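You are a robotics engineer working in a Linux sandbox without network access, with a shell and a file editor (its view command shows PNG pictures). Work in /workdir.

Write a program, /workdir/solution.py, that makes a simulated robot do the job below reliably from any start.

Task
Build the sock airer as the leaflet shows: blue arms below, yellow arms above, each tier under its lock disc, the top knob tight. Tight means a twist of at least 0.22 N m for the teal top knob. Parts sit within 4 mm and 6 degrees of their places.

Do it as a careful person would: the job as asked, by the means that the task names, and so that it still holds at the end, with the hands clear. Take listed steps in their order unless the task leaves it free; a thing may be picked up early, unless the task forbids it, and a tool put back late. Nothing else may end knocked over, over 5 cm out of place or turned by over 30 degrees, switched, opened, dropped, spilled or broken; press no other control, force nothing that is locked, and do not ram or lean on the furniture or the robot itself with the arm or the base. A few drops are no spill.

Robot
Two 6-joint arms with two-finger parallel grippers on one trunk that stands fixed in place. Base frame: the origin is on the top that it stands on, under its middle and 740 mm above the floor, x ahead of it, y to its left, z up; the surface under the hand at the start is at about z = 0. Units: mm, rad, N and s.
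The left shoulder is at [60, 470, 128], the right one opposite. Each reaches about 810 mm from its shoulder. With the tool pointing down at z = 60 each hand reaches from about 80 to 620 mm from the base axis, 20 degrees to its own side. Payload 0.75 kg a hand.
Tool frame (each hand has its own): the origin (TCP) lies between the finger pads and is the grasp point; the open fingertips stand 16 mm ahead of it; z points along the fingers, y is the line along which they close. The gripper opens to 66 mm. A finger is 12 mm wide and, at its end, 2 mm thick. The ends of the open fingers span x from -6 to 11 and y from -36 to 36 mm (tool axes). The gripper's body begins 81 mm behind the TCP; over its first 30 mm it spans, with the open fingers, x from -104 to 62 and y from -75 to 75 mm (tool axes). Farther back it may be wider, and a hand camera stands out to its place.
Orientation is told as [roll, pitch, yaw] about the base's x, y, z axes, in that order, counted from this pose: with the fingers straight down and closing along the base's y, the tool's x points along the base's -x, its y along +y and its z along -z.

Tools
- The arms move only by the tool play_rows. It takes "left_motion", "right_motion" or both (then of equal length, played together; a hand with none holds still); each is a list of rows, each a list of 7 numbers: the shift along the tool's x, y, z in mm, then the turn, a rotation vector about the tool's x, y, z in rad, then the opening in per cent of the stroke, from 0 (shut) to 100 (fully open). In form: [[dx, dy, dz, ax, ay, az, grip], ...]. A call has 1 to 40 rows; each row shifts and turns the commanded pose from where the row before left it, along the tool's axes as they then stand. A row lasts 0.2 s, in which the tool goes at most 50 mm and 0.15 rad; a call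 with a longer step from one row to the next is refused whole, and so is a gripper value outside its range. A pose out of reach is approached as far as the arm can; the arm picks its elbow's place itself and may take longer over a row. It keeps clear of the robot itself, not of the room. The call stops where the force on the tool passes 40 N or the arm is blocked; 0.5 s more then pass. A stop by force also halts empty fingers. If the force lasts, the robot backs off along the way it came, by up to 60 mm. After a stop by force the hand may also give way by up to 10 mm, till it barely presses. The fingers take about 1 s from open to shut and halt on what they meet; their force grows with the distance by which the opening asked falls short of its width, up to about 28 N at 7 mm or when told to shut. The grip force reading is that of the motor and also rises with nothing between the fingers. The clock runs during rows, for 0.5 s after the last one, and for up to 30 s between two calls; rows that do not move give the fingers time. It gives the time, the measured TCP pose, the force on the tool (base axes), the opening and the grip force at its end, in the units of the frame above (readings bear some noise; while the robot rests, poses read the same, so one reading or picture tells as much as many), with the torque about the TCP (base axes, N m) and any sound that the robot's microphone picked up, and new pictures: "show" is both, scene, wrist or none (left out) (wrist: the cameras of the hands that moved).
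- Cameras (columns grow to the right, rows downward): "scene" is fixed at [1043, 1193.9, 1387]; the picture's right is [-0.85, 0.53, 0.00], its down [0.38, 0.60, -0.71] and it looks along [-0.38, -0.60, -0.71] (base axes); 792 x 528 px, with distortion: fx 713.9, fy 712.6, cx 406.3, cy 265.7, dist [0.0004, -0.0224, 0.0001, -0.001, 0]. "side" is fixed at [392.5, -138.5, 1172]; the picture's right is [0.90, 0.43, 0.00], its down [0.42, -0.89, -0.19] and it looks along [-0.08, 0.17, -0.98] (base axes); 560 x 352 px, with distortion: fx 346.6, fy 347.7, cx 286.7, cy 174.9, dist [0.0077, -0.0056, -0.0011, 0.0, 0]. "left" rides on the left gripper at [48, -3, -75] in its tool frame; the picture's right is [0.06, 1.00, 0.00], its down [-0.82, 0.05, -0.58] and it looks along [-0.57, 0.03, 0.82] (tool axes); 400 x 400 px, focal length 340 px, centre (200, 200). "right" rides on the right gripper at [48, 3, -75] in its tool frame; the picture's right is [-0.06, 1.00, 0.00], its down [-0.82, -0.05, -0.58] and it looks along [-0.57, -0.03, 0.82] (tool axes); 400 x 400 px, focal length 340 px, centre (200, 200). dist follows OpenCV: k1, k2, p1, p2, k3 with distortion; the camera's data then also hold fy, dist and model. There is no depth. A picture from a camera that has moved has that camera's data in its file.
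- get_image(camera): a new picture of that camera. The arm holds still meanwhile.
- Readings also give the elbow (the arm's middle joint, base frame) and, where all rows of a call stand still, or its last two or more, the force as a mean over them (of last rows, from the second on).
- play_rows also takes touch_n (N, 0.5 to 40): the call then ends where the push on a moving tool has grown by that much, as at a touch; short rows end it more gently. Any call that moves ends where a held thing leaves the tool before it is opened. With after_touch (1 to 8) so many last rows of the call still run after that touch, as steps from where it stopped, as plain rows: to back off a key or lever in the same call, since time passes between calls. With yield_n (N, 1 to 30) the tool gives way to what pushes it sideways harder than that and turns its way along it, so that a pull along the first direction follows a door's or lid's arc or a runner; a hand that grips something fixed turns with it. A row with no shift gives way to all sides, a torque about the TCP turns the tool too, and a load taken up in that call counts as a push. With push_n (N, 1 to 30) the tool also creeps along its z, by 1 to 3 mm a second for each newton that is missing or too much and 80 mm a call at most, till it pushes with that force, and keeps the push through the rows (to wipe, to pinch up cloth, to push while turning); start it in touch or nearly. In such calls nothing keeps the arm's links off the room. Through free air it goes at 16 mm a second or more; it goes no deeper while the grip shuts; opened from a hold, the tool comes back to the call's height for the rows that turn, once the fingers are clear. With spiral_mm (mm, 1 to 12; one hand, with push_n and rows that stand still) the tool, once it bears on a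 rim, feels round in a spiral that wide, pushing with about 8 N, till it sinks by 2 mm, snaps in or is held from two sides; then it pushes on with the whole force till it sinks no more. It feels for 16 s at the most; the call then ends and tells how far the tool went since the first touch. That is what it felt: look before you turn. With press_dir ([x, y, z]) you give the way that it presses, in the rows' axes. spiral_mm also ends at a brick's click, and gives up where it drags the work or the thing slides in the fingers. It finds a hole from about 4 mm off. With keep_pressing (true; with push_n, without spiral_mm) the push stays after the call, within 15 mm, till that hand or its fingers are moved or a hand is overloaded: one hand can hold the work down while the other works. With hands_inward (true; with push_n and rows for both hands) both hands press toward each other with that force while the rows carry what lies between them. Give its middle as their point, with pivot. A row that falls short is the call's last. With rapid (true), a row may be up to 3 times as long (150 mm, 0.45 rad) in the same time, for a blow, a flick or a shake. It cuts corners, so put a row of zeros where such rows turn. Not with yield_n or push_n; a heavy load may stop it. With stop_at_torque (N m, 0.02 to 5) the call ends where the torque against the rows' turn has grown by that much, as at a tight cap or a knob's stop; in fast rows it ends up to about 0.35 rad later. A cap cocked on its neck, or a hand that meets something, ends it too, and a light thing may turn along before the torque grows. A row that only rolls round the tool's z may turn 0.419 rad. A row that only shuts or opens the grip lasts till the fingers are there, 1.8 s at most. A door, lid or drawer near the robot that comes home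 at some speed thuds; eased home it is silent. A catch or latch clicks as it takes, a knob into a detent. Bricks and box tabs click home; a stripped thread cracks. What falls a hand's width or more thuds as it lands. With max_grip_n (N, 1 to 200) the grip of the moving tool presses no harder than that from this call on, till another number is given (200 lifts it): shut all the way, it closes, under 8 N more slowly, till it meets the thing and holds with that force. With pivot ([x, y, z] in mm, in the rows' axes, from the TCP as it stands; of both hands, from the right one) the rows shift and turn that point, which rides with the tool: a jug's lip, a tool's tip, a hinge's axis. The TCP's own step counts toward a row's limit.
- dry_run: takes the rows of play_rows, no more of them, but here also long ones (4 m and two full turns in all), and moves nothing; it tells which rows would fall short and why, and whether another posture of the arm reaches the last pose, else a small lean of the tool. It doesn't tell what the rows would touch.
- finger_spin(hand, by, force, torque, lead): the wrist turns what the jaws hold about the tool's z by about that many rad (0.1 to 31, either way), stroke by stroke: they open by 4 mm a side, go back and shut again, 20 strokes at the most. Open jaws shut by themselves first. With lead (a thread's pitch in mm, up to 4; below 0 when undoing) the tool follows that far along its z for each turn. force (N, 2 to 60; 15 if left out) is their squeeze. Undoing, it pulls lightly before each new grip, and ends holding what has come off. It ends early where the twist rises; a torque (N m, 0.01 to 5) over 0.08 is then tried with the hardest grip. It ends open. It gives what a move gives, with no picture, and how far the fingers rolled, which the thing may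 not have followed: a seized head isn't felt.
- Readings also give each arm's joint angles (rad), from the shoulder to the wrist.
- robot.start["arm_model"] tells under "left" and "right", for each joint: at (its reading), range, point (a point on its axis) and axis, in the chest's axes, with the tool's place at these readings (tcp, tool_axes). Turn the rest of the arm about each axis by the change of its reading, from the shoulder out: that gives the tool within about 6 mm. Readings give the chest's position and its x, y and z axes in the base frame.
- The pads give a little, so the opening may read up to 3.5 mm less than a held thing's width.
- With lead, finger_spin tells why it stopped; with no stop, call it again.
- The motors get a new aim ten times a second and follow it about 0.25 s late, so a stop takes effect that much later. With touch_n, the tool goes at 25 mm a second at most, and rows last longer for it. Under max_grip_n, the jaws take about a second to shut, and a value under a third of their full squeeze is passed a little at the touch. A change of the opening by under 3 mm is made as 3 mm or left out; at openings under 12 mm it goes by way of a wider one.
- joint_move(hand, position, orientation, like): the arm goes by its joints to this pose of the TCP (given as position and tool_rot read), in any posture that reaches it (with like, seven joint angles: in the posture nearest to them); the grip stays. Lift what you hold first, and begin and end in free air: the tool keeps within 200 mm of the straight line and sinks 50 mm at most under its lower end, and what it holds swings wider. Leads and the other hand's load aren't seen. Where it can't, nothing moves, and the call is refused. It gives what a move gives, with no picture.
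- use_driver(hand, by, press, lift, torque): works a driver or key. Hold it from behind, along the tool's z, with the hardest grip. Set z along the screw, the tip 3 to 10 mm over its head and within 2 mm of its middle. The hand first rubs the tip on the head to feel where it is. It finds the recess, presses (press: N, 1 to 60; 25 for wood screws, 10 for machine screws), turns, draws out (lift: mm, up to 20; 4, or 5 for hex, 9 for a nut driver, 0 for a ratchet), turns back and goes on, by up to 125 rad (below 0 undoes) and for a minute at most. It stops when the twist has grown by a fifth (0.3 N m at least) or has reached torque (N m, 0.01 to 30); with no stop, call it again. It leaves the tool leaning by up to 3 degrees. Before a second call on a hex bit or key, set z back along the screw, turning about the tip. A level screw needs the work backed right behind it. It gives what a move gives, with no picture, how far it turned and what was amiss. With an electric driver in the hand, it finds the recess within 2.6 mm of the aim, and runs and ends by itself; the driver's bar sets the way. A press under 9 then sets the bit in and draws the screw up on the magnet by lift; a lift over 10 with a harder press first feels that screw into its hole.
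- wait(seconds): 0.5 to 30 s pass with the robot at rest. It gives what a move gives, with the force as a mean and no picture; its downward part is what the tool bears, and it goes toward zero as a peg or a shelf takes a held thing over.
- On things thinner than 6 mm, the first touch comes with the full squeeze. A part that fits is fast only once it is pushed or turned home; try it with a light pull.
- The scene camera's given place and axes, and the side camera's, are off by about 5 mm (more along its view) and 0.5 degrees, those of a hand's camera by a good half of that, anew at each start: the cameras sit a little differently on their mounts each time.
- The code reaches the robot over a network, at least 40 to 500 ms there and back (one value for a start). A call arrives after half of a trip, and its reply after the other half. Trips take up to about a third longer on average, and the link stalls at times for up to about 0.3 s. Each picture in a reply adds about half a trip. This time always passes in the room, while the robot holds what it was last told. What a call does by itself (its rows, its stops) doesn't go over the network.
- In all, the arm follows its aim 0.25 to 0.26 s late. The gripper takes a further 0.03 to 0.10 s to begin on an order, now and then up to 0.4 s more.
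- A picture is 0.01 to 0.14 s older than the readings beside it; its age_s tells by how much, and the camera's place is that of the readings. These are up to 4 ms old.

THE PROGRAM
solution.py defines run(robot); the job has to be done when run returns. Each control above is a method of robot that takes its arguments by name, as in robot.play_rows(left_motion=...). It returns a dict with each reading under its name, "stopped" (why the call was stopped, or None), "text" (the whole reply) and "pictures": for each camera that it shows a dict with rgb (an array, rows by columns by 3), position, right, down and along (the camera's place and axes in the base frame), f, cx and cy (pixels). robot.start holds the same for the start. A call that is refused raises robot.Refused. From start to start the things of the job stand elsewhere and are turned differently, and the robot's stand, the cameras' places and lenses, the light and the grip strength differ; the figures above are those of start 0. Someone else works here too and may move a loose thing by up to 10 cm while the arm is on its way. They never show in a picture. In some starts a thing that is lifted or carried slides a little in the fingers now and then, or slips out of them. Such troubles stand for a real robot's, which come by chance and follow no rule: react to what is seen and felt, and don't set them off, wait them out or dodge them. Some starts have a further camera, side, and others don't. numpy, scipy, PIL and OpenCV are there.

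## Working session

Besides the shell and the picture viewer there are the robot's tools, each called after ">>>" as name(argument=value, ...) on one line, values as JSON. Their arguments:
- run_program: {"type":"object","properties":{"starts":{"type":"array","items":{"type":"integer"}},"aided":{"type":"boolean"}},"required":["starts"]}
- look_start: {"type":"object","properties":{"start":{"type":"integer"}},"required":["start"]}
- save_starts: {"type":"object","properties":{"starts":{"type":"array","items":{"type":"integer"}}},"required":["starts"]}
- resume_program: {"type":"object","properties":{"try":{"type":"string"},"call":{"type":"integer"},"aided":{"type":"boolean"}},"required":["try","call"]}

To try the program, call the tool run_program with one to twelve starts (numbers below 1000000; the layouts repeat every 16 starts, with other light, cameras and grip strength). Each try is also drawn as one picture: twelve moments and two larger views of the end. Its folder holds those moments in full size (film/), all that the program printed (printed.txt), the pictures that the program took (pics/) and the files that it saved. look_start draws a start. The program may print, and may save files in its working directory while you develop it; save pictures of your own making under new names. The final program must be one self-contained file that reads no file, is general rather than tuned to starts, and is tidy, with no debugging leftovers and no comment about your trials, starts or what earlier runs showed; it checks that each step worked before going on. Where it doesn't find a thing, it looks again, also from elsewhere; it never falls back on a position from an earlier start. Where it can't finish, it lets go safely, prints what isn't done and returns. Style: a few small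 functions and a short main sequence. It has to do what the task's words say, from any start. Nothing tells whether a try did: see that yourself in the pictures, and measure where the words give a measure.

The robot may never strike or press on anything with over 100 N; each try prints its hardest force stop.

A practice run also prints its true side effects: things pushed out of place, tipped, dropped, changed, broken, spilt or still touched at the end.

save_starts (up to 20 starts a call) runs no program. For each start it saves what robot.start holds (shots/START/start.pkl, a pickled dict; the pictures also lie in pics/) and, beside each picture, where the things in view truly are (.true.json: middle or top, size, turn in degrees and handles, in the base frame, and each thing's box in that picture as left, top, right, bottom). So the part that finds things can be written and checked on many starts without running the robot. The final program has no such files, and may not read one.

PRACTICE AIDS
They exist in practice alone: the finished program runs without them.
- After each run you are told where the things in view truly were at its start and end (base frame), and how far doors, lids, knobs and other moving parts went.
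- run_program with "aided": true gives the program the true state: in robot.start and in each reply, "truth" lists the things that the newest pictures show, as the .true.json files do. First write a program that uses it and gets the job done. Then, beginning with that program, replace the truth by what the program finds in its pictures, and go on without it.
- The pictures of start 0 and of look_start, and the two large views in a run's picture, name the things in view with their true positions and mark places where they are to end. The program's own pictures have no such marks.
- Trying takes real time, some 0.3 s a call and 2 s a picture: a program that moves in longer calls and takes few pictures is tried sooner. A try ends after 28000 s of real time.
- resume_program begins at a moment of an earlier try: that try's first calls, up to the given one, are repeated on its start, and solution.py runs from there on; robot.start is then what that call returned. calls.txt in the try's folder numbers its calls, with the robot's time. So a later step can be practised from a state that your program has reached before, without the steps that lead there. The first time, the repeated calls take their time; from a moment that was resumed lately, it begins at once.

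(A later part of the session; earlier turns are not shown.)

```bash
cd /workdir && ls -la . src dev runs && wc -l src/*.py dev/*.py && cat src/p1_math.py src/p2_shapes.py
```

```text
.:
total 80
drwxr-xr-x 10 agent agent  4096 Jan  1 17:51 .
drwxr-xr-x 22 root  root   4096 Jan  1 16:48 ..
drwxr-xr-x  2 agent agent  4096 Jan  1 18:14 __pycache__
drwxr-xr-x  2 agent agent  4096 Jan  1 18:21 dev
drwxr-xr-x  2 agent agent  4096 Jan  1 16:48 pics
drwxr-xr-x 14 agent agent  4096 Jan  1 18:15 runs
drwxr-xr-x 18 agent agent  4096 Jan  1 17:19 shots
-rw-r--r--  1 agent agent 40830 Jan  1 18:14 solution.py
drwxr-xr-x  2 agent agent  4096 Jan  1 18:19 src
drwxr-xr-x  3 agent agent  4096 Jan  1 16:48 start0
drwxr-xr-x  2 agent agent  4096 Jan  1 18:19 tmp

dev:
total 108
drwxr-xr-x  2 agent agent 4096 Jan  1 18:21 .
drwxr-xr-x 10 agent agent 4096 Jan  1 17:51 ..
-rw-r--r--  1 agent agent  793 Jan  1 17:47 an4.py
-rw-r--r--  1 agent agent 1513 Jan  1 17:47 an4b.py
-rwxr-xr-x  1 agent agent  163 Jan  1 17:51 build.sh
-rw-r--r--  1 agent agent  869 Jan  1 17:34 cal1.py
-rw-r--r--  1 agent agent 2058 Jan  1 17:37 cal2.py
-rw-r--r--  1 agent agent 2070 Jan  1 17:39 cal3.py
-rw-r--r--  1 agent agent 4008 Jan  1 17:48 cal4.py
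-rw-r--r--  1 agent agent  513 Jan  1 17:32 crop.py
-rw-r--r--  1 agent agent 3590 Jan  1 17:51 dbg.py
-rw-r--r--  1 agent agent 1526 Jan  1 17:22 ex1.py
-rw-r--r--  1 agent agent 1304 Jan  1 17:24 ex2.py
-rw-r--r--  1 agent agent 1225 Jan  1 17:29 ex3.py
-rw-r--r--  1 agent agent  822 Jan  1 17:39 ex4.py
-rw-r--r--  1 agent agent 2780 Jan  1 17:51 ex5.py
-rw-r--r--  1 agent agent 2893 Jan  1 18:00 ex6.py
-rw-r--r--  1 agent agent  739 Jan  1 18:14 ex7.py
-rw-r--r--  1 agent agent 1696 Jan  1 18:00 exbase.py
-rw-r--r--  1 agent agent 3191 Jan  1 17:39 exlib.py
-rw-r--r--  1 agent agent 1553 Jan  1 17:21 kin.py
-rw-r--r--  1 agent agent 2761 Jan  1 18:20 lib.py
-rw-r--r--  1 agent agent  697 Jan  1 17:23 mont.py
-rw-r--r--  1 agent agent  120 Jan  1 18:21 ns.sh
-rw-r--r--  1 agent agent 1198 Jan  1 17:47 plot.py
-rw-r--r--  1 agent agent 8150 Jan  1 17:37 vis0.py

runs:
total 56
drwxr-xr-x 14 agent agent 4096 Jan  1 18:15 .
drwxr-xr-x 10 agent agent 4096 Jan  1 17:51 ..
drwxr-xr-x  3 agent agent 4096 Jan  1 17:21 002_start13
drwxr-xr-x  4 agent agent 4096 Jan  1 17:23 003_start13
drwxr-xr-x  4 agent agent 4096 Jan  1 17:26 004_start13
drwxr-xr-x  4 agent agent 4096 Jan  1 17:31 005_start12
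drwxr-xr-x  4 agent agent 4096 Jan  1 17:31 005_start3
drwxr-xr-x  4 agent agent 4096 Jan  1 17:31 005_start8
drwxr-xr-x  4 agent agent 4096 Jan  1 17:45 006_start3
drwxr-xr-x  4 agent agent 4096 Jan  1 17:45 006_start8
drwxr-xr-x  4 agent agent 4096 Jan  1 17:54 007_start13
drwxr-xr-x  4 agent agent 4096 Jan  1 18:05 008_start15
drwxr-xr-x  4 agent agent 4096 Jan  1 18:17 009_start0
drwxr-xr-x  4 agent agent 4096 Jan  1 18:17 009_start9

src:
total 60
drwxr-xr-x  2 agent agent  4096 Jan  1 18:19 .
drwxr-xr-x 10 agent agent  4096 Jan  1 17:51 ..
-rw-r--r--  1 agent agent  2510 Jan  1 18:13 p1_math.py
-rw-r--r--  1 agent agent  6528 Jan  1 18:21 p2_shapes.py
-rw-r--r--  1 agent agent 12629 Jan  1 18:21 p3_world.py
-rw-r--r--  1 agent agent  9715 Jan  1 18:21 p4_hand.py
-rw-r--r--  1 agent agent  6175 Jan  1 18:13 p5_plan.py
-rw-r--r--  1 agent agent  4035 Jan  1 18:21 p6_find.py
   93 src/p1_math.py
  116 src/p2_shapes.py
  242 src/p3_world.py
  186 src/p4_hand.py
  124 src/p5_plan.py
   69 src/p6_find.py
   16 dev/an4.py
   26 dev/an4b.py
   18 dev/cal1.py
   37 dev/cal2.py
   39 dev/cal3.py
   66 dev/cal4.py
   10 dev/crop.py
   68 dev/dbg.py
   35 dev/ex1.py
   22 dev/ex2.py
   25 dev/ex3.py
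   16 dev/ex4.py
   43 dev/ex5.py
   40 dev/ex6.py
   12 dev/ex7.py
   27 dev/exbase.py
   61 dev/exlib.py
   35 dev/kin.py
   49 dev/lib.py
   10 dev/mont.py
   19 dev/plot.py
  145 dev/vis0.py
 1649 total
"""Builds the sock airer: foot, dish, long pole, hub, blue arms, disc, short pole, hub, yellow arms, disc, knob.

Units are mm and rad. A pose is a 4 x 4 matrix in the base frame.
"""
import itertools

import cv2
import numpy as np
from scipy.sparse.csgraph import dijkstra
from scipy.spatial.transform import Rotation

DEG = np.pi / 180
SIXTH = np.pi / 3
X, Y, Z = np.eye(3)
norm, inv = np.linalg.norm, np.linalg.inv


class Trouble(Exception):
    """A step did not work."""


# ---------------------------------------------------------------- geometry

def skew(v):
    return np.array([[0, -v[2], v[1]], [v[2], 0, -v[0]], [-v[1], v[0], 0]])


def unit(v):
    return v / (norm(v, axis=-1, keepdims=True) + 1e-12)


def wrap(angle, period=2 * np.pi):
    return (angle + period / 2) % period - period / 2


def pose(place=(0, 0, 0), turn=(0, 0, 0)):
    """The pose at a place, turned by a rotation vector or matrix."""
    T, turn = np.eye(4), np.asarray(turn, float)
    T[:3, :3] = turn if turn.ndim == 2 else cv2.Rodrigues(turn)[0]
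    T[:3, 3] = place
    return T


def turn_of(T):
    return Rotation.from_matrix(T[:3, :3]).as_rotvec()


def yaw_of(T):
    return np.arctan2(T[1, 0] - T[0, 1], T[0, 0] + T[1, 1])


def moved(T, shift=(0, 0, 0), turn=(0, 0, 0)):
    """T, turned about its own origin and shifted, both in base axes."""
    return pose(T[:3, 3] + shift, pose(turn=turn)[:3, :3] @ T[:3, :3])


def between(A, B, share):
    return moved(A, share * (B[:3, 3] - A[:3, 3]), share * turn_of(B @ inv(A)))


def gap(A, B):
    """Distance and angle between two poses."""
    return norm(A[:3, 3] - B[:3, 3]), norm(turn_of(B @ inv(A)))


def apply(T, points):
    return np.asarray(points) @ T[:3, :3].T + T[:3, 3]


def lever(offset):
    """Carries a small shift and turn over to a point at this offset."""
    return np.block([[np.eye(3), -skew(offset)], [np.zeros((3, 3)), np.eye(3)]])


def both(T):
    """Turns a small shift and turn from the axes of T into base axes."""
    return np.kron(np.eye(2), T[:3, :3])


def axes_pose(place, x, y, z):
    return pose(place, Rotation.from_matrix(np.array([x, y, z], float).T).as_matrix())


def spin(axis, angles):
    """Rotation matrices about the y (1) or z (2) axis for an array of angles."""
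    R = np.zeros(np.shape(angles) + (3, 3))
    i, j = (axis + 1) % 3, (axis + 2) % 3
    R[..., axis, axis] = 1
    R[..., i, i] = R[..., j, j] = np.cos(angles)
    R[..., j, i] = np.sin(angles)
    R[..., i, j] = -np.sin(angles)
    return R


# ---------------------------------------------------------------- shapes of the parts

def line(a, b, step=2.5):
    """Points along an edge, each with the edge's direction."""
    a, b = np.array(a, float), np.array(b, float)
    count = max(2, int(norm(b - a) / step))
    share = np.arange(1, count + 1)[:, None] / (count + 1)
    return np.c_[a + share * (b - a), np.tile(unit(b - a), (count, 1))]


def loop(corners, step=2.5):
    return np.vstack([line(corners[i - 1], corners[i], step) for i in range(len(corners))])


def ring(radius, z, count=48):
    a = np.arange(count) * 2 * np.pi / count
    return np.c_[radius * np.cos(a), radius * np.sin(a), np.full(count, z), -np.sin(a), np.cos(a), 0 * a]


def hexagon(flats, z):
    a = (np.arange(6) + 0.5) * SIXTH
    return np.c_[np.cos(a) * flats / 3 ** 0.5, np.sin(a) * flats / 3 ** 0.5, np.full(6, z)]


def hex_bar(flats, z0, z1):
    return np.vstack([line(a, b, 5) for a, b in zip(hexagon(flats, z0), hexagon(flats, z1))])


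class Solid:
    """An upright block, or a prism of some radius round an upright line. If drawn, its outline counts as an edge."""

    def __init__(self, low, high, radius=0.0, sides=4, drawn=False):
        self.middle, self.half = np.add(high, low) / 2, np.subtract(high, low) / 2
        self.radius, self.sides, self.drawn = radius, sides, drawn
        around = ring(1, 0, sides)[:, :3]
        normals = np.vstack([around, Z, -Z])
        inset = np.r_[np.full(sides, radius * (np.cos(np.pi / sides) if sides > 6 else 1)), 0, 0]
        self.faces = np.c_[normals, normals @ self.middle + abs(normals) @ self.half + inset]
        corners = ring(radius, 0, int(8 + radius / 2))[:, :3] if radius else self.half * [[1, 1, 0], [-1, 1, 0], [-1, -1, 0], [1, -1, 0]]
        rim = corners if radius else np.vstack([corners, loop(corners, 14)[:, :3]])
        self.skin = np.vstack([self.middle + rim + z * Z for z in np.linspace(-1, 1, 2 + int(self.half[2] / 12)) * self.half[2]])

    def distance(self, points):
        x, y, z = np.moveaxis(abs(points - self.middle) - self.half, -1, 0)
        side = np.hypot(x.clip(0), y.clip(0)) + np.maximum(x, y).clip(None, 0) - self.radius
        return np.hypot(side.clip(0), z.clip(0)) + np.maximum(side, z).clip(None, 0)

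    def hides(self, points, eye):
        room = self.faces[:, 3] - 0.15 - points @ self.faces[:, :3].T
        rate = (eye - points) @ self.faces[:, :3].T + 1e-9
        return np.where(rate < 0, room / rate, 0).max(1).clip(0) < np.where(rate > 0, room / rate, 1).min(1).clip(None, 1)

    def outline(self, eye):
        eye = eye - self.middle
        if self.radius:
            turns = np.arctan2(eye[1], eye[0]) + np.arccos(min(1, self.radius / norm(eye[:2]))) * np.array([1, -1])
            feet = self.middle + spin(2, turns) @ X * self.radius
            return [line(foot - self.half, foot + self.half, 4) for foot in feet]
        edges = []
        for (i, j), (a, b) in itertools.product(((0, 1), (0, 2), (1, 2)), itertools.product((1, -1), repeat=2)):
            if (a * eye[i] > self.half[i]) != (b * eye[j] > self.half[j]):
                corner, along = np.zeros(3), self.half * np.eye(3)[3 - i - j]
                corner[[i, j]] = a * self.half[i], b * self.half[j]
                edges.append(line(self.middle + corner - along, self.middle + corner + along, 1 + norm(along) / 25))
        return edges


def drum(radius, z0, z1, drawn=False, sides=32, at=(0, 0)):
    return Solid((*at, z0), (*at, z1), radius, sides, drawn)


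class Shape:
    """A part's sharp edges and solids, its colour, the turn after which it looks the same, and its width in the grip."""

    def __init__(self, edges, solids, colour=None, period=0.0, width=0.0):
        self.edges, self.solids, self.colour, self.period, self.width = edges, solids, colour, period, width
        self.skin = np.vstack([solid.skin for solid in solids])
        self.top, self.size = self.skin[:, 2].max(), norm(self.skin[:, :2], axis=1).max()

    def outline(self, eye):
        """Its edges as seen from the eye."""
        return np.vstack(self.edges + [edge for solid in self.solids if solid.drawn for edge in solid.outline(eye)])

    def distance(self, points):
        return np.min([solid.distance(points) for solid in self.solids], 0)


def arm_shape(length, colour):
    """An arm, from the middle of its tab's root: the bar, the tab, and the row of pegs."""
    return Shape([], [Solid((-5.5, -4.5, 0), (length - 5.5, 4.5, 10), drawn=True), Solid((-5.5, -3.7, -20), (5.5, 3.7, 0)),
                      Solid((26, -3.5, -44), (length - 12, 3.5, -4))], colour, 2 * np.pi, 9)


def pole_shape(body, hexed, tip):
    solids = [drum(13, 0, body), drum(6.6, body, hexed - 2, sides=6), drum(4, hexed - 2, hexed + tip - 0.5, tip > 0)]
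    end = ring(3.2, hexed + tip, 18) if tip else loop(hexagon(10.8, hexed), 1.6)
    return Shape([ring(13, body, 48), end, hex_bar(13.3, body, hexed - 3)], solids, None, SIXTH, 13.3)


SLOT = np.array([[12.9, -4.05, 24], [24.8, -4.05, 24], [24.8, 4.05, 24], [12.9, 4.05, 24]])
FOOT = Shape([ring(90, 18, 80), ring(14.2, 32, 24), loop(hexagon(10.8, 61.5), 1.6)],
             [drum(90, 0, 18), drum(15, 20, 31, True), drum(6.5, 30, 60, sides=6)], 'pale', SIXTH, 13.3)
DISH = Shape([ring(99.3, 14, 80), ring(16.2, 30, 36), ring(19.7, 30, 36)], [drum(100, 0, 13.5)], 'teal', 0, 41)
LONG_POLE, SHORT_POLE = pole_shape(115, 189, 0), pole_shape(87, 131, 12)
HUB = Shape([ring(28.7, 24), loop(hexagon(14.2, 24))] + [loop(SLOT @ spin(2, k * SIXTH).T) for k in range(6)],
            [drum(28.7, 0, 24, True)], 'pale', SIXTH, 57.4)
DISC = Shape([ring(28.5, 10), ring(9.3, 10, 24)], [drum(29, 0, 9.5, True)], 'pale', 0, 58)
KNOB = Shape([ring(16, 18, 36)], [drum(16, 0, 18, True)], 'teal', 0, 32)
BLUE_ARM, YELLOW_ARM = arm_shape(144, 'blue'), arm_shape(98, 'yellow')
FINGERTIP = Shape([line((-2, 0, 16.5), (8.2, 0, 16.5), 0.7), line((-2, 0, 16.5), (-16.1, 4.1, -20), 2), line((8.2, 1.5, 16.5), (11.2, 8.6, 1.5), 1)],
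                  [drum(1, 0, 1)])
HOLDER = Shape([loop(np.array([[62, 30, 16], [-62, 30, 16], [-62, -30, 16], [62, -30, 16]]))], [Solid((-62, -30, 0), (62, 30, 16))], 'wood', np.pi)
ROOM = Shape([], [Solid((-900, -900, -50), (900, 900, 0)), drum(48, 0, 130), drum(22, 0, 900), Solid((-400, -330, 0), (-125, 330, 110)),
                  Solid((-400, -330, 0), (-175, 330, 220)), Solid((-400, -330, 0), (-220, 330, 330))]
             + [drum(radius, 0, top, at=(60, y)) for y in (470, -470) for radius, top in ((115, 25), (75, 170))])
```

```bash
cd /workdir && cat src/p3_world.py
```

```text
# ---------------------------------------------------------------- what is known of the world

class Belief:
    """One Gaussian over the errors of the arms and cameras and the poses of all things."""

    def __init__(self):
        self.mean, self.cov, self.things, self.fixtures = np.zeros(0), np.zeros((0, 0)), [], []

    def add(self, spread):
        start = len(self.mean)
        self.mean, self.cov = np.pad(self.mean, (0, len(spread))), np.pad(self.cov, (0, len(spread)))
        index = np.arange(start, len(self.mean))
        self.forget(index, spread)
        return index

    def forget(self, index, spread):
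        self.mean[index] = self.cov[index] = self.cov[:, index] = 0
        self.cov[index, index] = np.square(spread)

    def blur(self, index, spread, keep=1.0):
        self.mean[index] *= keep
        self.cov[index] *= keep
        self.cov[:, index] *= keep
        self.cov[index, index] += np.square(spread)

    def near(self, a, b, reach):
        """The things that, seen from above, come within reach of the line from a to b."""
        way = (b - a)[:2]
        places = np.array([thing.place()[:2] for thing in self.things]).reshape(-1, 2) - a[:2]
        far = norm(places - np.outer(np.clip(places @ way / (way @ way + 1e-9), 0, 1), way), axis=1)
        return [thing for thing, off in zip(self.things, far) if off < reach + thing.shape.size + 30]


class Fixture:
    """Something that only stands in the way."""

    def __init__(self, shape, T=np.eye(4)):
        self.shape, self.pose = shape, T.copy


def clear_of(mask, pixels):
    """Which pixels lie in the picture and outside the mask."""
    ok = ((pixels > 2) & (pixels < np.array(mask.shape[::-1]) - 3)).all(-1)
    ok[ok] = ~mask[pixels[ok][:, 1].astype(int), pixels[ok][:, 0].astype(int)]
    return ok


def spread(mm, degrees):
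    return np.r_[np.broadcast_to(mm, 3), np.broadcast_to(degrees, 3) * DEG]


class Thing:
    """A rigid thing that stands in the room or rides on a parent (a hand or another thing)."""

    def __init__(self, belief, name, shape, local, doubt, parent=None):
        self.belief, self.name, self.shape, self.parent, self.base = belief, name, shape, parent, local
        self.index = belief.add(doubt)

    def local(self):
        error = self.belief.mean[self.index]
        return self.base @ pose(error[:3], error[3:])

    def pose(self):
        return self.parent.pose() @ self.local() if self.parent else self.local()

    def place(self):
        return self.pose()[:3, 3]

    def slope(self):
        """How the belief's entries shift and turn this thing."""
        T, J = self.pose(), np.zeros((6, len(self.belief.mean)))
        if self.parent:
            J = lever(T[:3, 3] - self.parent.pose()[:3, 3]) @ self.parent.slope()
        J[:, self.index] += both(T)
        return J

    def put(self, local, doubt, parent=None):
        self.base, self.parent = local, parent
        self.belief.forget(self.index, doubt)

    def loosen(self, doubt):
        self.belief.blur(self.index, doubt)


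class Camera(Thing):
    """A hand's camera."""

    def __init__(self, hand, picture):
        mount = inv(hand.aim) @ axes_pose(picture['position'], picture['right'], picture['down'], picture['along'])
        super().__init__(hand.belief, hand.side, None, mount, spread([2, 2, 3.2], 0.35), hand)
        self.focal, self.centre, self.size = picture['f'], np.array([picture['cx'], picture['cy']]) - 0.5, picture['rgb'].shape[:2]

    def project(self, points, eye):
        local = (points - eye[..., None, :3, 3]) @ eye[..., :3, :3]
        return local[..., :2] / np.maximum(local[..., 2:], 1) * self.focal + self.centre

    def cover(self, bodies):
        """The mask of convex bodies that are given by points in the tool's frame."""
        mask = np.zeros(self.size, np.uint8)
        for points in bodies:
            cv2.fillConvexPoly(mask, cv2.convexHull(self.project(points, self.local()).clip(-9e3, 9e3).astype(np.int32)), 1)
        return cv2.dilate(mask, np.ones((11, 11))) > 0


class View:
    """A hand camera's picture, and the fitting of the things' edges to it."""

    def __init__(self, picture, camera, mask):
        self.camera, self.belief, self.rgb, self.mask = camera, camera.belief, picture['rgb'], mask
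        self.image = cv2.GaussianBlur(self.rgb.astype(np.float32), (0, 0), 0.7)
        self.project = camera.project

    def sample(self, pixels, image=None):
        pixels = pixels.astype(np.float32)
        return cv2.remap(self.image if image is None else image, pixels[..., 0], pixels[..., 1], cv2.INTER_LINEAR,
                         borderMode=cv2.BORDER_REPLICATE)

    def outline(self, thing, T=None):
        """The thing's visible edge points: in its own frame, as pixels, and their normals in the picture."""
        eye, T = self.camera.pose(), thing.pose() if T is None else T
        edges = thing.shape.outline(apply(inv(T), eye[:3, 3]))
        edges = edges[clear_of(self.mask, self.project(apply(T, edges[:, :3]), eye))]
        for other in self.belief.near(T[:3, 3], eye[:3, 3], thing.shape.size):
            back = inv(T if other is thing else other.pose())
            for solid in other.shape.solids:
                edges = edges[~solid.hides(apply(back @ T, edges[:, :3]), apply(back, eye[:3, 3]))]
        points = apply(T, edges[:, :3])
        pixels = self.project(points, eye)
        along = unit(self.project(points + 0.1 * edges[:, 3:] @ T[:3, :3].T, eye) - pixels)
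        return edges[:, :3], pixels, np.c_[along[:, 1], -along[:, 0]]

    def edges(self, pixels, normals, reach):
        """How far along its normal each point lies from an edge in the picture, and how clear that edge is."""
        steps = np.arange(-reach - 1, reach + 1.01, 0.5)
        across = pixels[:, None] + steps[:, None] * normals[:, None]
        profile = sum(self.sample(across + side * normals[:, None, ::-1] * [-1, 1]) for side in (-1, 0, 1)) / 3
        slope, steps = norm(profile[:, 2:] - profile[:, :-2], axis=2), steps[2:-2]
        before, middle, after = slope[:, :-2], slope[:, 1:-1], slope[:, 2:]
        score = ((middle >= before) & (middle > after)) * np.sqrt(middle) * np.exp(-0.5 * (steps / reach) ** 2)
        best = np.arange(len(pixels)), score.argmax(1)
        bend = np.minimum(before[best] - 2 * middle[best] + after[best], -1e-6)
        offset = steps[best[1]] + 0.25 * np.clip((before[best] - after[best]) / bend, -1, 1)
        return offset, np.clip((middle[best] - 3) / 8, 0, 1) * (score[best] > 0)

    def match(self, thing):
        """The share of the thing's visible edge points that lie on edges of the picture, and their number."""
        _, pixels, normals = self.outline(thing)
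        if len(pixels) < 8:
            return 0.0, len(pixels)
        offset, clear = self.edges(pixels, normals, 2)
        return np.mean((abs(offset) < 0.9) * clear), len(pixels)

    def evidence(self, thing, local, targets, normals, clear, width):
        """Normal equations that pull a thing's edge points onto their targets."""
        eye, T = self.camera.pose(), thing.pose()
        points = apply(T, local)
        pixels = self.project(points, eye)
        miss = ((targets - pixels) * normals).sum(1)
        rate = np.stack([((self.project(points + 0.01 * axis, eye) - pixels) * normals).sum(1) * 100 for axis in (X, Y, Z)], 1)
        swell = np.sign(((pixels - pixels.mean(0)) * normals).sum(1)) * (0.2 + 0.2 * norm(rate, axis=1))
        rate = np.c_[rate, np.cross(points - points.mean(0), rate), swell]
        weight = clear / (1 + (miss / width) ** 2) ** 2 / 0.7 ** 2
        firm, pull = rate.T @ (rate * weight[:, None]), rate.T @ (weight * miss)
        soften = inv(np.eye(7) + firm * np.r_[spread(0.15, 0.2), 1] ** 2)[:6]
        J = lever(points.mean(0) - T[:3, 3]) @ thing.slope() - lever(points.mean(0) - eye[:3, 3]) @ self.camera.slope()
        return J.T @ soften @ firm[:, :6] @ J, J.T @ soften @ pull

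    def fit(self, things, prior, reaches, first=()):
        """Moves the belief's mean to where the things fit the picture; returns the information gained."""
        belief, firm = self.belief, np.zeros_like(self.belief.cov)
        for reach in reaches:
            pairs, first = list(first), ()
            for thing in things if not pairs else ():
                local, pixels, normals = self.outline(thing)
                if len(local) >= 8:
                    offset, clear = self.edges(pixels, normals, reach)
                    pairs.append((thing, local, pixels + offset[:, None] * normals, normals, clear, 0.35 * reach))
            for _ in range(2 if pairs else 0):
                firm, pull = (sum(part) for part in zip(*[self.evidence(*pair) for pair in pairs]))
                pull = pull + firm @ (belief.mean - prior)
                belief.mean = prior + belief.cov @ np.linalg.solve(np.eye(len(prior)) + firm @ belief.cov, pull)
        return firm

    def doubt(self, thing):
        """How unsure the thing's place in the picture is (pixels), and its turn about its own axis (rad)."""
        eye, T = self.camera.pose(), thing.pose()
        J = thing.slope() - lever(T[:3, 3] - eye[:3, 3]) @ self.camera.slope()
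        cov = J @ self.belief.cov @ J.T
        middle = T[:3, :3] @ thing.shape.outline(apply(inv(T), eye[:3, 3]))[:, :3].mean(0)
        across = eye[:3, :2].T @ lever(middle)[:3]
        far = norm(T[:3, 3] + middle - eye[:3, 3])
        return np.sqrt(np.linalg.eigvalsh(across @ cov @ across.T)[-1]) * self.camera.focal / far, np.sqrt(T[:3, 2] @ cov[3:, 3:] @ T[:3, 2])

    def guesses(self, thing, within, count=3):
        """The best places for the thing within its doubt, each as edge points with their targets."""
        pixels_off, turn_off = self.doubt(thing)
        span, turn_span = min(3 * pixels_off, within), min(2.5 * turn_off, SIXTH / 2) * (thing.shape.period > 0)
        step = max(1.5, span / 20)
        blurred = cv2.GaussianBlur(self.image, (0, 0), 0.6 * step)
        slopes = [cv2.Sobel(blurred, -1, *d) * (step / 12) * ~self.mask[..., None] for d in ((1, 0), (0, 1))]
        grid = np.arange(-(span // step), span // step + 1) * step
        shifts, found = np.stack(np.meshgrid(grid, grid), -1).reshape(-1, 2), []
        for angle in np.arange(-(turn_span // (5 * DEG)), turn_span // (5 * DEG) + 1) * 5 * DEG:
            local, pixels, normals = (a[::1 + len(a) // 200] for a in self.outline(thing, thing.pose() @ pose(turn=angle * Z)))
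            if len(local) < 8:
                continue
            gx, gy = (self.sample(pixels + shifts[:, None], slope) for slope in slopes)
            on, off = gx * normals[:, :1] + gy * normals[:, 1:], gx * normals[:, 1:] - gy * normals[:, :1]
            score = (norm(on, axis=2).clip(0, 8) - norm(off, axis=2).clip(0, 8)).mean(1)
            score *= np.exp(-0.02 * (norm(shifts, axis=1) / pixels_off) ** 2)
            found += [(score[i], np.r_[shifts[i] / step, angle / (4 * DEG)], local, pixels + shifts[i], normals) for i in np.argsort(-score)[:12]]
        kept = []
        for guess in sorted(found, key=lambda g: -g[0]):
            if len(kept) < count and all(norm(guess[1] - other[1]) > 2.5 for other in kept):
                kept.append(guess)
        return [(thing, local, targets, normals, np.ones(len(local)), 1e3) for _, _, local, targets, normals in kept]

    def see(self, things, least=0.45, within=60):
        """Updates the belief with each of the things that the picture shows; returns those."""
        belief, seen = self.belief, []
        for thing in things:
            thing.score = 0, 0
            if len(self.outline(thing)[0]) < 20:
                continue
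            prior, tries = belief.mean.copy(), []
            for guess in [()] + [[g] for g in self.guesses(thing, within)]:
                belief.mean = prior.copy()
                firm = self.fit([thing], prior, (3, 4, 3, 2, 2), guess)
                change = belief.mean - prior
                surprise = change @ np.linalg.solve(belief.cov + 1e-12 * np.eye(len(prior)), change)
                share, count = self.match(thing)
                tries.append((share - 0.003 * surprise, count, belief.mean, firm))
            score, count, mean, firm = max(tries, key=lambda t: t[0] * min(1, t[1] / 30))
            belief.mean = prior
            thing.score = score, count
            if score >= least and count >= 20:
                cov = np.linalg.solve(np.eye(len(prior)) + belief.cov @ firm, belief.cov)
                belief.mean, belief.cov = mean, (cov + cov.T) / 2
                seen.append(thing)
        return seen
```

```bash
cd /workdir && cat src/p4_hand.py src/p5_plan.py
```

```text
# ---------------------------------------------------------------- the arms

DOWN = np.diag([-1.0, 1.0, -1.0])
FINGER = np.array([[x, y, z] for xs, ys, z in (((-2, 8.2), (0, 1.5), 16.5), ((-20, 17.5), (5, 24), -30), ((-30, 23), (8, 37), -58))
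                   for x in xs for y in ys], float)
SLACK = spread(0.9, 0.2)
ARM_DOUBT = np.r_[np.array([1.5, 0.6, 0.6, 2, 2, 3.5]) * DEG, spread(4, 0.4), 1.5, 1.5, 1.5, 0.3 * DEG, SLACK]


class Linkage:
    """The arm's joints: waist, shoulder, elbow, forearm roll, wrist pitch, wrist roll."""

    def __init__(self, start, side):
        model = start['arm_model'][side]
        point = np.array(model['point'])
        self.shoulder = point[1] + start['chest position']
        self.upper, self.fore, self.tool = norm(point[3] - point[1]), norm(point[5] - point[3]), norm(model['tcp'] - point[5])
        outward = np.cross(model['axis'][1], Z)
        self.crook = np.arctan2((point[3] - point[1]) @ outward, (point[3] - point[1]) @ Z) - model['at'][1]
        self.low, self.high = np.array(model['range'])[[0, 1, 3, 4, 5, 6]].T

    def chain(self, q):
        """Elbow, wrist, the tool's pose and the six joint axes, for one or many postures."""
        q = np.asarray(q, float)
        waist = spin(2, q[..., 0])
        fore = waist @ spin(1, q[..., 1] + q[..., 2])
        rolled = fore @ spin(2, q[..., 3])
        R = rolled @ spin(1, q[..., 4]) @ spin(2, q[..., 5])
        elbow = self.shoulder + self.upper * (waist @ spin(1, q[..., 1] + self.crook))[..., 2]
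        wrist = elbow + self.fore * fore[..., 2]
        T = np.zeros(q.shape[:-1] + (4, 4))
        T[..., :3, :3], T[..., :3, 3], T[..., 3, 3] = R, wrist + self.tool * R[..., 2], 1
        return elbow, wrist, T, np.stack([waist[..., 2], waist[..., 1], waist[..., 1], fore[..., 2], rolled[..., 1], R[..., 2]], -1)

    def forward(self, q):
        return self.chain(q)[2]

    def jacobian(self, q):
        elbow, wrist, T, axes = self.chain(q)
        return np.vstack([np.cross(axes.T, T[:3, 3] - [self.shoulder, self.shoulder, elbow, wrist, wrist, wrist]).T, axes])

    def inverse(self, T):
        """The elbow-up posture for one or many poses; the arm is stretched out where it falls short."""
        to = T[..., :3, 3] - self.tool * T[..., :3, 2] - self.shoulder
        far = norm(to, axis=-1)
        bend = np.arccos(np.clip((far ** 2 - self.upper ** 2 - self.fore ** 2) / (2 * self.upper * self.fore), -1, 1))
        lean = np.arctan2(norm(to[..., :2], axis=-1), to[..., 2]) - np.arctan2(self.fore * np.sin(bend), self.upper + self.fore * np.cos(bend))
        waist = np.arctan2(to[..., 1], to[..., 0])
        W = spin(1, -lean - bend) @ spin(2, -waist) @ T[..., :3, :3]
        return np.stack([waist, lean - self.crook, bend + self.crook, np.arctan2(W[..., 1, 2], W[..., 0, 2]),
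                         np.arccos(W[..., 2, 2].clip(-1, 1)), np.arctan2(W[..., 2, 1], -W[..., 2, 0])], -1)

    def margin(self, q):
        """How far (rad) postures stay from the joints' ends and from a straight elbow or wrist."""
        low = np.maximum(self.low, [-9, -9, self.crook + 0.2, -9, 0.15, -9])
        return np.minimum(q - low, self.high - q).min(-1)


class Hand:
    """One arm with its gripper and camera. Poses are true ones: the arm's own errors are learnt and allowed for."""

    def __init__(self, robot, belief, side):
        self.robot, self.belief, self.side = robot, belief, side
        self.links, self.index = Linkage(robot.start, side), belief.add(ARM_DOUBT)
        self.motors, self.held, self.other, self.parked = None, None, None, False
        self.read(robot.start)
        self.aim, self.opening = self.links.forward(self.motors), self.width
        self.stick = np.zeros((2, 6))
        self.camera = Camera(self, robot.start['pictures'][side])

    def read(self, reply):
        T = pose(reply[self.side + '_position'], Rotation.from_euler('xyz', reply[self.side + '_tool_rot']).as_matrix() @ DOWN)
        motors = self.links.inverse(T)
        if self.motors is not None:
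            keep = np.exp(-norm((motors - self.motors) * [3, 3, 3, 1.5, 1.5, 0.7]))
            self.belief.blur(self.index[-6:], SLACK * np.sqrt(1 - keep ** 2), keep)
        self.motors, self.width, self.reply = motors, reply[self.side + '_grip_width'], reply
        self.force, self.torque = np.array(reply[self.side + '_force']), np.array(reply[self.side + '_ft_torque'])

    def flex(self, q):
        """How the errors of the mount and the links, and the slack, shift and turn the tool."""
        elbow, wrist, T, axes = self.links.chain(q)
        out = T[:3, 3] - self.links.shoulder
        lengths = np.pad(np.c_[unit(elbow - self.links.shoulder), unit(wrist - elbow), axes[:, 1]], ((0, 3), (0, 0)))
        sag = lever(out)[:, 3:] @ axes[:, 1] * (norm((wrist - self.links.shoulder)[:2]) - 400) / 200
        return np.c_[lever(out), lengths, sag, np.eye(6)]

    def pose(self):
        errors = self.belief.mean[self.index]
        if getattr(self, 'known', (None,))[0] != (errors.tobytes(), self.motors.tobytes()):
            q = self.motors + errors[:6]
            flex = self.flex(q) @ errors[6:]
            self.known = (errors.tobytes(), self.motors.tobytes()), moved(self.links.forward(q), flex[:3], flex[3:])
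        return self.known[1].copy()

    def slope(self):
        q, J = self.motors + self.belief.mean[self.index[:6]], np.zeros((6, len(self.belief.mean)))
        J[:, self.index] = np.c_[self.links.jacobian(q), self.flex(q)]
        return J

    def motors_for(self, T):
        errors = self.belief.mean[self.index]
        flex = self.flex(self.links.inverse(T)) @ errors[6:]
        return self.links.inverse(moved(T, -flex[:3], -flex[3:])) - errors[:6]

    def lag(self, q):
        """How far each joint stays off its aim when it has last moved up (row 0) or down (row 1)."""
        out = norm((self.links.chain(q)[1] - self.links.shoulder)[:2])
        return np.array([[-4.5, 4, -1, -5, -4, -6], [4.5, 8 + 0.05 * out, 16, 5, 4, 6]]) / 1000 + self.stick

    def rows(self, aims):
        """Rows that take the commanded pose through these aims."""
        rows = []
        for aim in aims:
            start = self.aim
            far, angle = gap(start, aim)
            count = int(max(far / 48, angle / 0.145)) + 1
            for k in range(count):
                last, self.aim = self.aim, between(start, aim, (k + 1) / count)
                step = inv(last) @ self.aim
                rows.append([float(v) for v in (*step[:3, 3], *turn_of(step), np.clip(self.opening / 0.66, 0, 100))])
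        return rows

    def play(self, aims, **options):
        """Plays the aims; returns why the robot stopped, if it did."""
        rows = self.rows(aims)
        for k in range(0, len(rows), 40):
            self.read(self.robot.play_rows(**{self.side + '_motion': rows[k:k + 40]}, **options))
            if self.reply['stopped'] or 'out of reach' in self.reply['text']:
                self.aim = self.links.forward(self.motors)
                return self.reply['stopped'] or 'out of reach'
        return None

    def follow(self, path, free=True, **options):
        """Takes the tool through these poses, aiming each joint beyond its friction."""
        q, aims = self.motors, []
        for T in path:
            last, q = q, self.motors_for(T)
            lag, way = self.lag(q), np.sign(q - last) * (abs(q - last) > 3e-4)
            aims.append(q - np.where(way > 0, lag[0], np.where(way < 0, lag[1], lag.mean(0))))
        stopped = self.play(self.links.forward(aims), **options)
        if free and not stopped:
            miss = np.clip(self.motors - q, -0.006, 0.006)
            self.stick = np.clip(self.stick + 0.5 * miss * np.array([way > 0, way < 0]), -0.02, 0.02)
        return stopped

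    def glide(self, T, step=25, **options):
        """Goes straight to a pose."""
        start = self.pose()
        far, angle = gap(start, T)
        count = int(max(far / step, angle / 0.1)) + 1
        return self.follow([between(start, T, (k + 1) / count) for k in range(count)], **options)

    def reach(self, T, within=0.7, step=25):
        """Goes straight to a pose in free air and corrects until it is there."""
        for _ in range(6):
            stopped = self.glide(T, step)
            far, angle = gap(self.pose(), T)
            if stopped or far + 50 * angle < within:
                return stopped
        return None

    def jump(self, T):
        """A move by the joints in free air, after which the commanded pose is known again."""
        aim = self.links.forward(self.motors_for(T))
        angles = Rotation.from_matrix(aim[:3, :3] @ DOWN).as_euler('xyz')
        self.read(self.robot.joint_move(hand=self.side, position=aim[:3, 3].tolist(), orientation=angles.tolist()))
        self.aim = aim

    def grip(self, opening, **options):
        self.opening = opening
        self.play([self.aim] * 2, **options)

    def fingers(self):
        """Each finger's corners in the tool's frame."""
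        return [(FINGER + self.width / 2 * Y) * [1, side, 1] for side in (1, -1)]

    def look(self):
        """A picture; the fingertips in it tell how the camera sits, till that is known."""
        view = View(self.robot.get_image(camera=self.side)['pictures'][self.side], self.camera, np.zeros(self.camera.size, bool))
        if self.belief.cov[self.camera.index, self.camera.index].max() > 0.7 and not self.held:
            view.see([Thing(self.belief, 'finger', FINGERTIP, np.diag([1, side, 1, 1]) @ pose(self.width / 2 * Y), spread(0.15, 0.1), self)
                      for side in (1, -1)], 0.75)
        view.mask = self.camera.cover(self.fingers())
        return view

# ---------------------------------------------------------------- finding room to move

FINGER_BALLS = np.array([[2.5, 1, 13, 3], [8.5, 1, 13, 3], [1, 4, 3, 5], [9, 4, 3, 5], [-2, 8, -10, 7], [11, 8, -10, 7],
                         [-6, 14, -27, 11], [12, 14, -27, 11], [-10, 19, -50, 15], [20, 19, -50, 15]], float)
BODY_BALLS = np.array([[x, y, -95, 23] for x in (-14, 12) for y in (-56, -28, 0, 28, 56)]
                      + [[44, 0, -90, 20], [-50, 0, -118, 20], [-86, 0, -114, 33], [0, 0, -140, 48], [0, 0, -195, 45]], float)
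JOINT_WEIGHT = np.array([450, 450, 330, 150, 200, 100])
CHANCE = np.random.default_rng(0)


def tool_turn(yaw, lean):
    """The tool pointing down with its x along this yaw, and its body leaning away from its x."""
    return spin(2, yaw + np.pi) @ spin(1, lean) @ DOWN


def clearance(hand, postures, opening, skip=(), load=True):
    """How far the arm, its gripper and what it holds stay from everything else, for each posture."""
    elbow, wrist, T, _ = hand.links.chain(postures)
    balls = np.vstack([(FINGER_BALLS + [0, opening / 2, 0, 0]) * [1, side, 1, 1] for side in (1, -1)] + [BODY_BALLS])
    if hand.held and load:
        balls = np.vstack([balls, np.pad(apply(hand.held.local(), hand.held.shape.skin), ((0, 0), (0, 1)))])
    forearm = np.moveaxis(np.linspace(elbow, wrist, 6)[:-1], 0, 1)
    points = np.concatenate([balls[:, :3] @ T[:, :3, :3].swapaxes(1, 2) + T[:, None, :3, 3], forearm], 1)
    radii = np.broadcast_to(np.r_[balls[:, 3], np.full(5, 42)], points.shape[:2])
    room = np.full(points.shape[:2], 40.0)
    for thing in hand.belief.things + hand.belief.fixtures:
        if thing is not hand.held and thing not in skip:
            local, skin = apply(inv(thing.pose()), points), thing.shape.skin
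            close = (np.maximum(local - skin.max(0), skin.min(0) - local).max(-1) < radii + 40)
            room[close] = np.minimum(room[close], thing.shape.distance(local[close]) - radii[close])
    return room.min(1)


def between_postures(a, b, step):
    return np.linspace(a, b, 2 + int(norm((b - a) * JOINT_WEIGHT) / step))


def route(hand, goal, wanted=22):
    """Postures that lead to the goal in straight joint moves, well clear of everything, or None."""
    links = hand.links
    ends = np.array([links.inverse(hand.pose()), goal])
    tight = clearance(hand, ends, hand.width)

    def free(postures):
        away = norm((postures[:, None] - ends) * JOINT_WEIGHT, axis=2)
        return clearance(hand, postures, hand.width) > np.minimum(wanted, (tight + 0.12 * away).min(1)) - 2

    if free(between_postures(*ends, 20)).all():
        return ends[1:]
    for count in (150, 600):
        share = CHANCE.uniform(-0.4, 1.4, (count, 1)).clip(0, 1)
        shake = CHANCE.normal(size=(count, 6)) * [0.25, 0.3, 0.3, 0.2, 0.25, 0.5] * CHANCE.uniform(0.15, 1.2, (count, 1))
        shake[:, 4] -= shake[:, 1] + shake[:, 2]
        vias = ends[0] + share * (ends[1] - ends[0]) + shake
        vias = vias[(links.margin(vias) > 0.05) & (links.forward(vias)[:, 2, 2] < -0.4)]
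        nodes = np.vstack([ends, vias[free(vias)]])
        cost, sound = norm((nodes[:, None] - nodes) * JOINT_WEIGHT, axis=2) + 80, set()
        for _ in range(count * 2):
            _, before = dijkstra(cost, indices=1, return_predecessors=True)
            path = [0]
            while path[-1] > 1 or path == [0]:
                path.append(before[path[-1]])
            if path[-1] < 0:
                break
            for a, b in zip(path, path[1:]):
                if (a, b) not in sound and not free(between_postures(nodes[a], nodes[b], 20)).all():
                    cost[a, b] = cost[b, a] = np.inf
                    break
                sound.add((a, b))
            else:
                return nodes[path[1:]]
    return None


def travel(hand, T):
    """Takes the tool to a pose through free air."""
    if not hand.other.parked:
        park(hand.other)
    hand.parked = False
    vias = route(hand, hand.links.inverse(T))
    if vias is None:
        raise Trouble('no free way for the %s hand' % hand.side)
    for via in vias:
        start = hand.links.inverse(hand.pose())
        count = 2 + int(max(norm((via - start) * JOINT_WEIGHT) / 40, abs(via - start).max() / 0.1))
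        share = (1 - np.cos(np.linspace(0, np.pi, count + 1)[1:, None])) / 2
        if hand.follow(hand.links.forward(start + share * (via - start))) not in (None, 'out of reach'):
            raise Trouble('the %s hand met something' % hand.side)


def park(hand):
    hand.other.parked, was = True, hand.other.parked
    travel(hand, pose(hand.links.shoulder + [250, 0, 170], DOWN))
    hand.parked, hand.other.parked = True, was


def strain(hand, poses, opening, least, **options):
    """A cost for standing at each pose: it grows near the arm's limits and near things, and is infinite beyond them."""
    postures = hand.links.inverse(poses)
    margin = hand.links.margin(postures)
    cost, ok = np.full(len(poses), np.inf), margin > 0.03
    if ok.any():
        room = clearance(hand, postures[ok], opening, **options)
        cost[ok] = np.where(room > least, 2 * np.exp(-margin[ok] / 0.12) + np.exp(-(room - least) / 5), np.inf)
    return cost


def look_at(hand, point, far, slant=0.0, heading=None):
    """A picture of a point from this far and about this slant from above, the camera on the side of the heading."""
    yaw, lean = (a.ravel() for a in np.meshgrid(np.arange(24) * 15 * DEG, np.arange(-30, 50, 7.5) * DEG))
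    poses, mount = np.tile(np.eye(4), (len(yaw), 1, 1)), hand.camera.local()
    poses[:, :3, :3] = tool_turn(yaw, lean)
    sight = mount[:3, :3] @ unit(np.array([0, -0.12, 1]))
    poses[:, :3, 3] = point - poses[:, :3, :3] @ (mount[:3, 3] + far * sight)
    cost = strain(hand, poses, hand.width, 25) + 4 * abs(np.arccos(-(poses[:, :3, :3] @ sight)[:, 2]) - slant)
    if heading is None:
        cost += norm((hand.links.inverse(poses) - hand.motors) * JOINT_WEIGHT, axis=1) / 400
    else:
        cost += abs(wrap(yaw - heading))
    if np.isinf(cost.min()):
        raise Trouble('no place to look from')
    travel(hand, poses[cost.argmin()])
    return hand.look()
```

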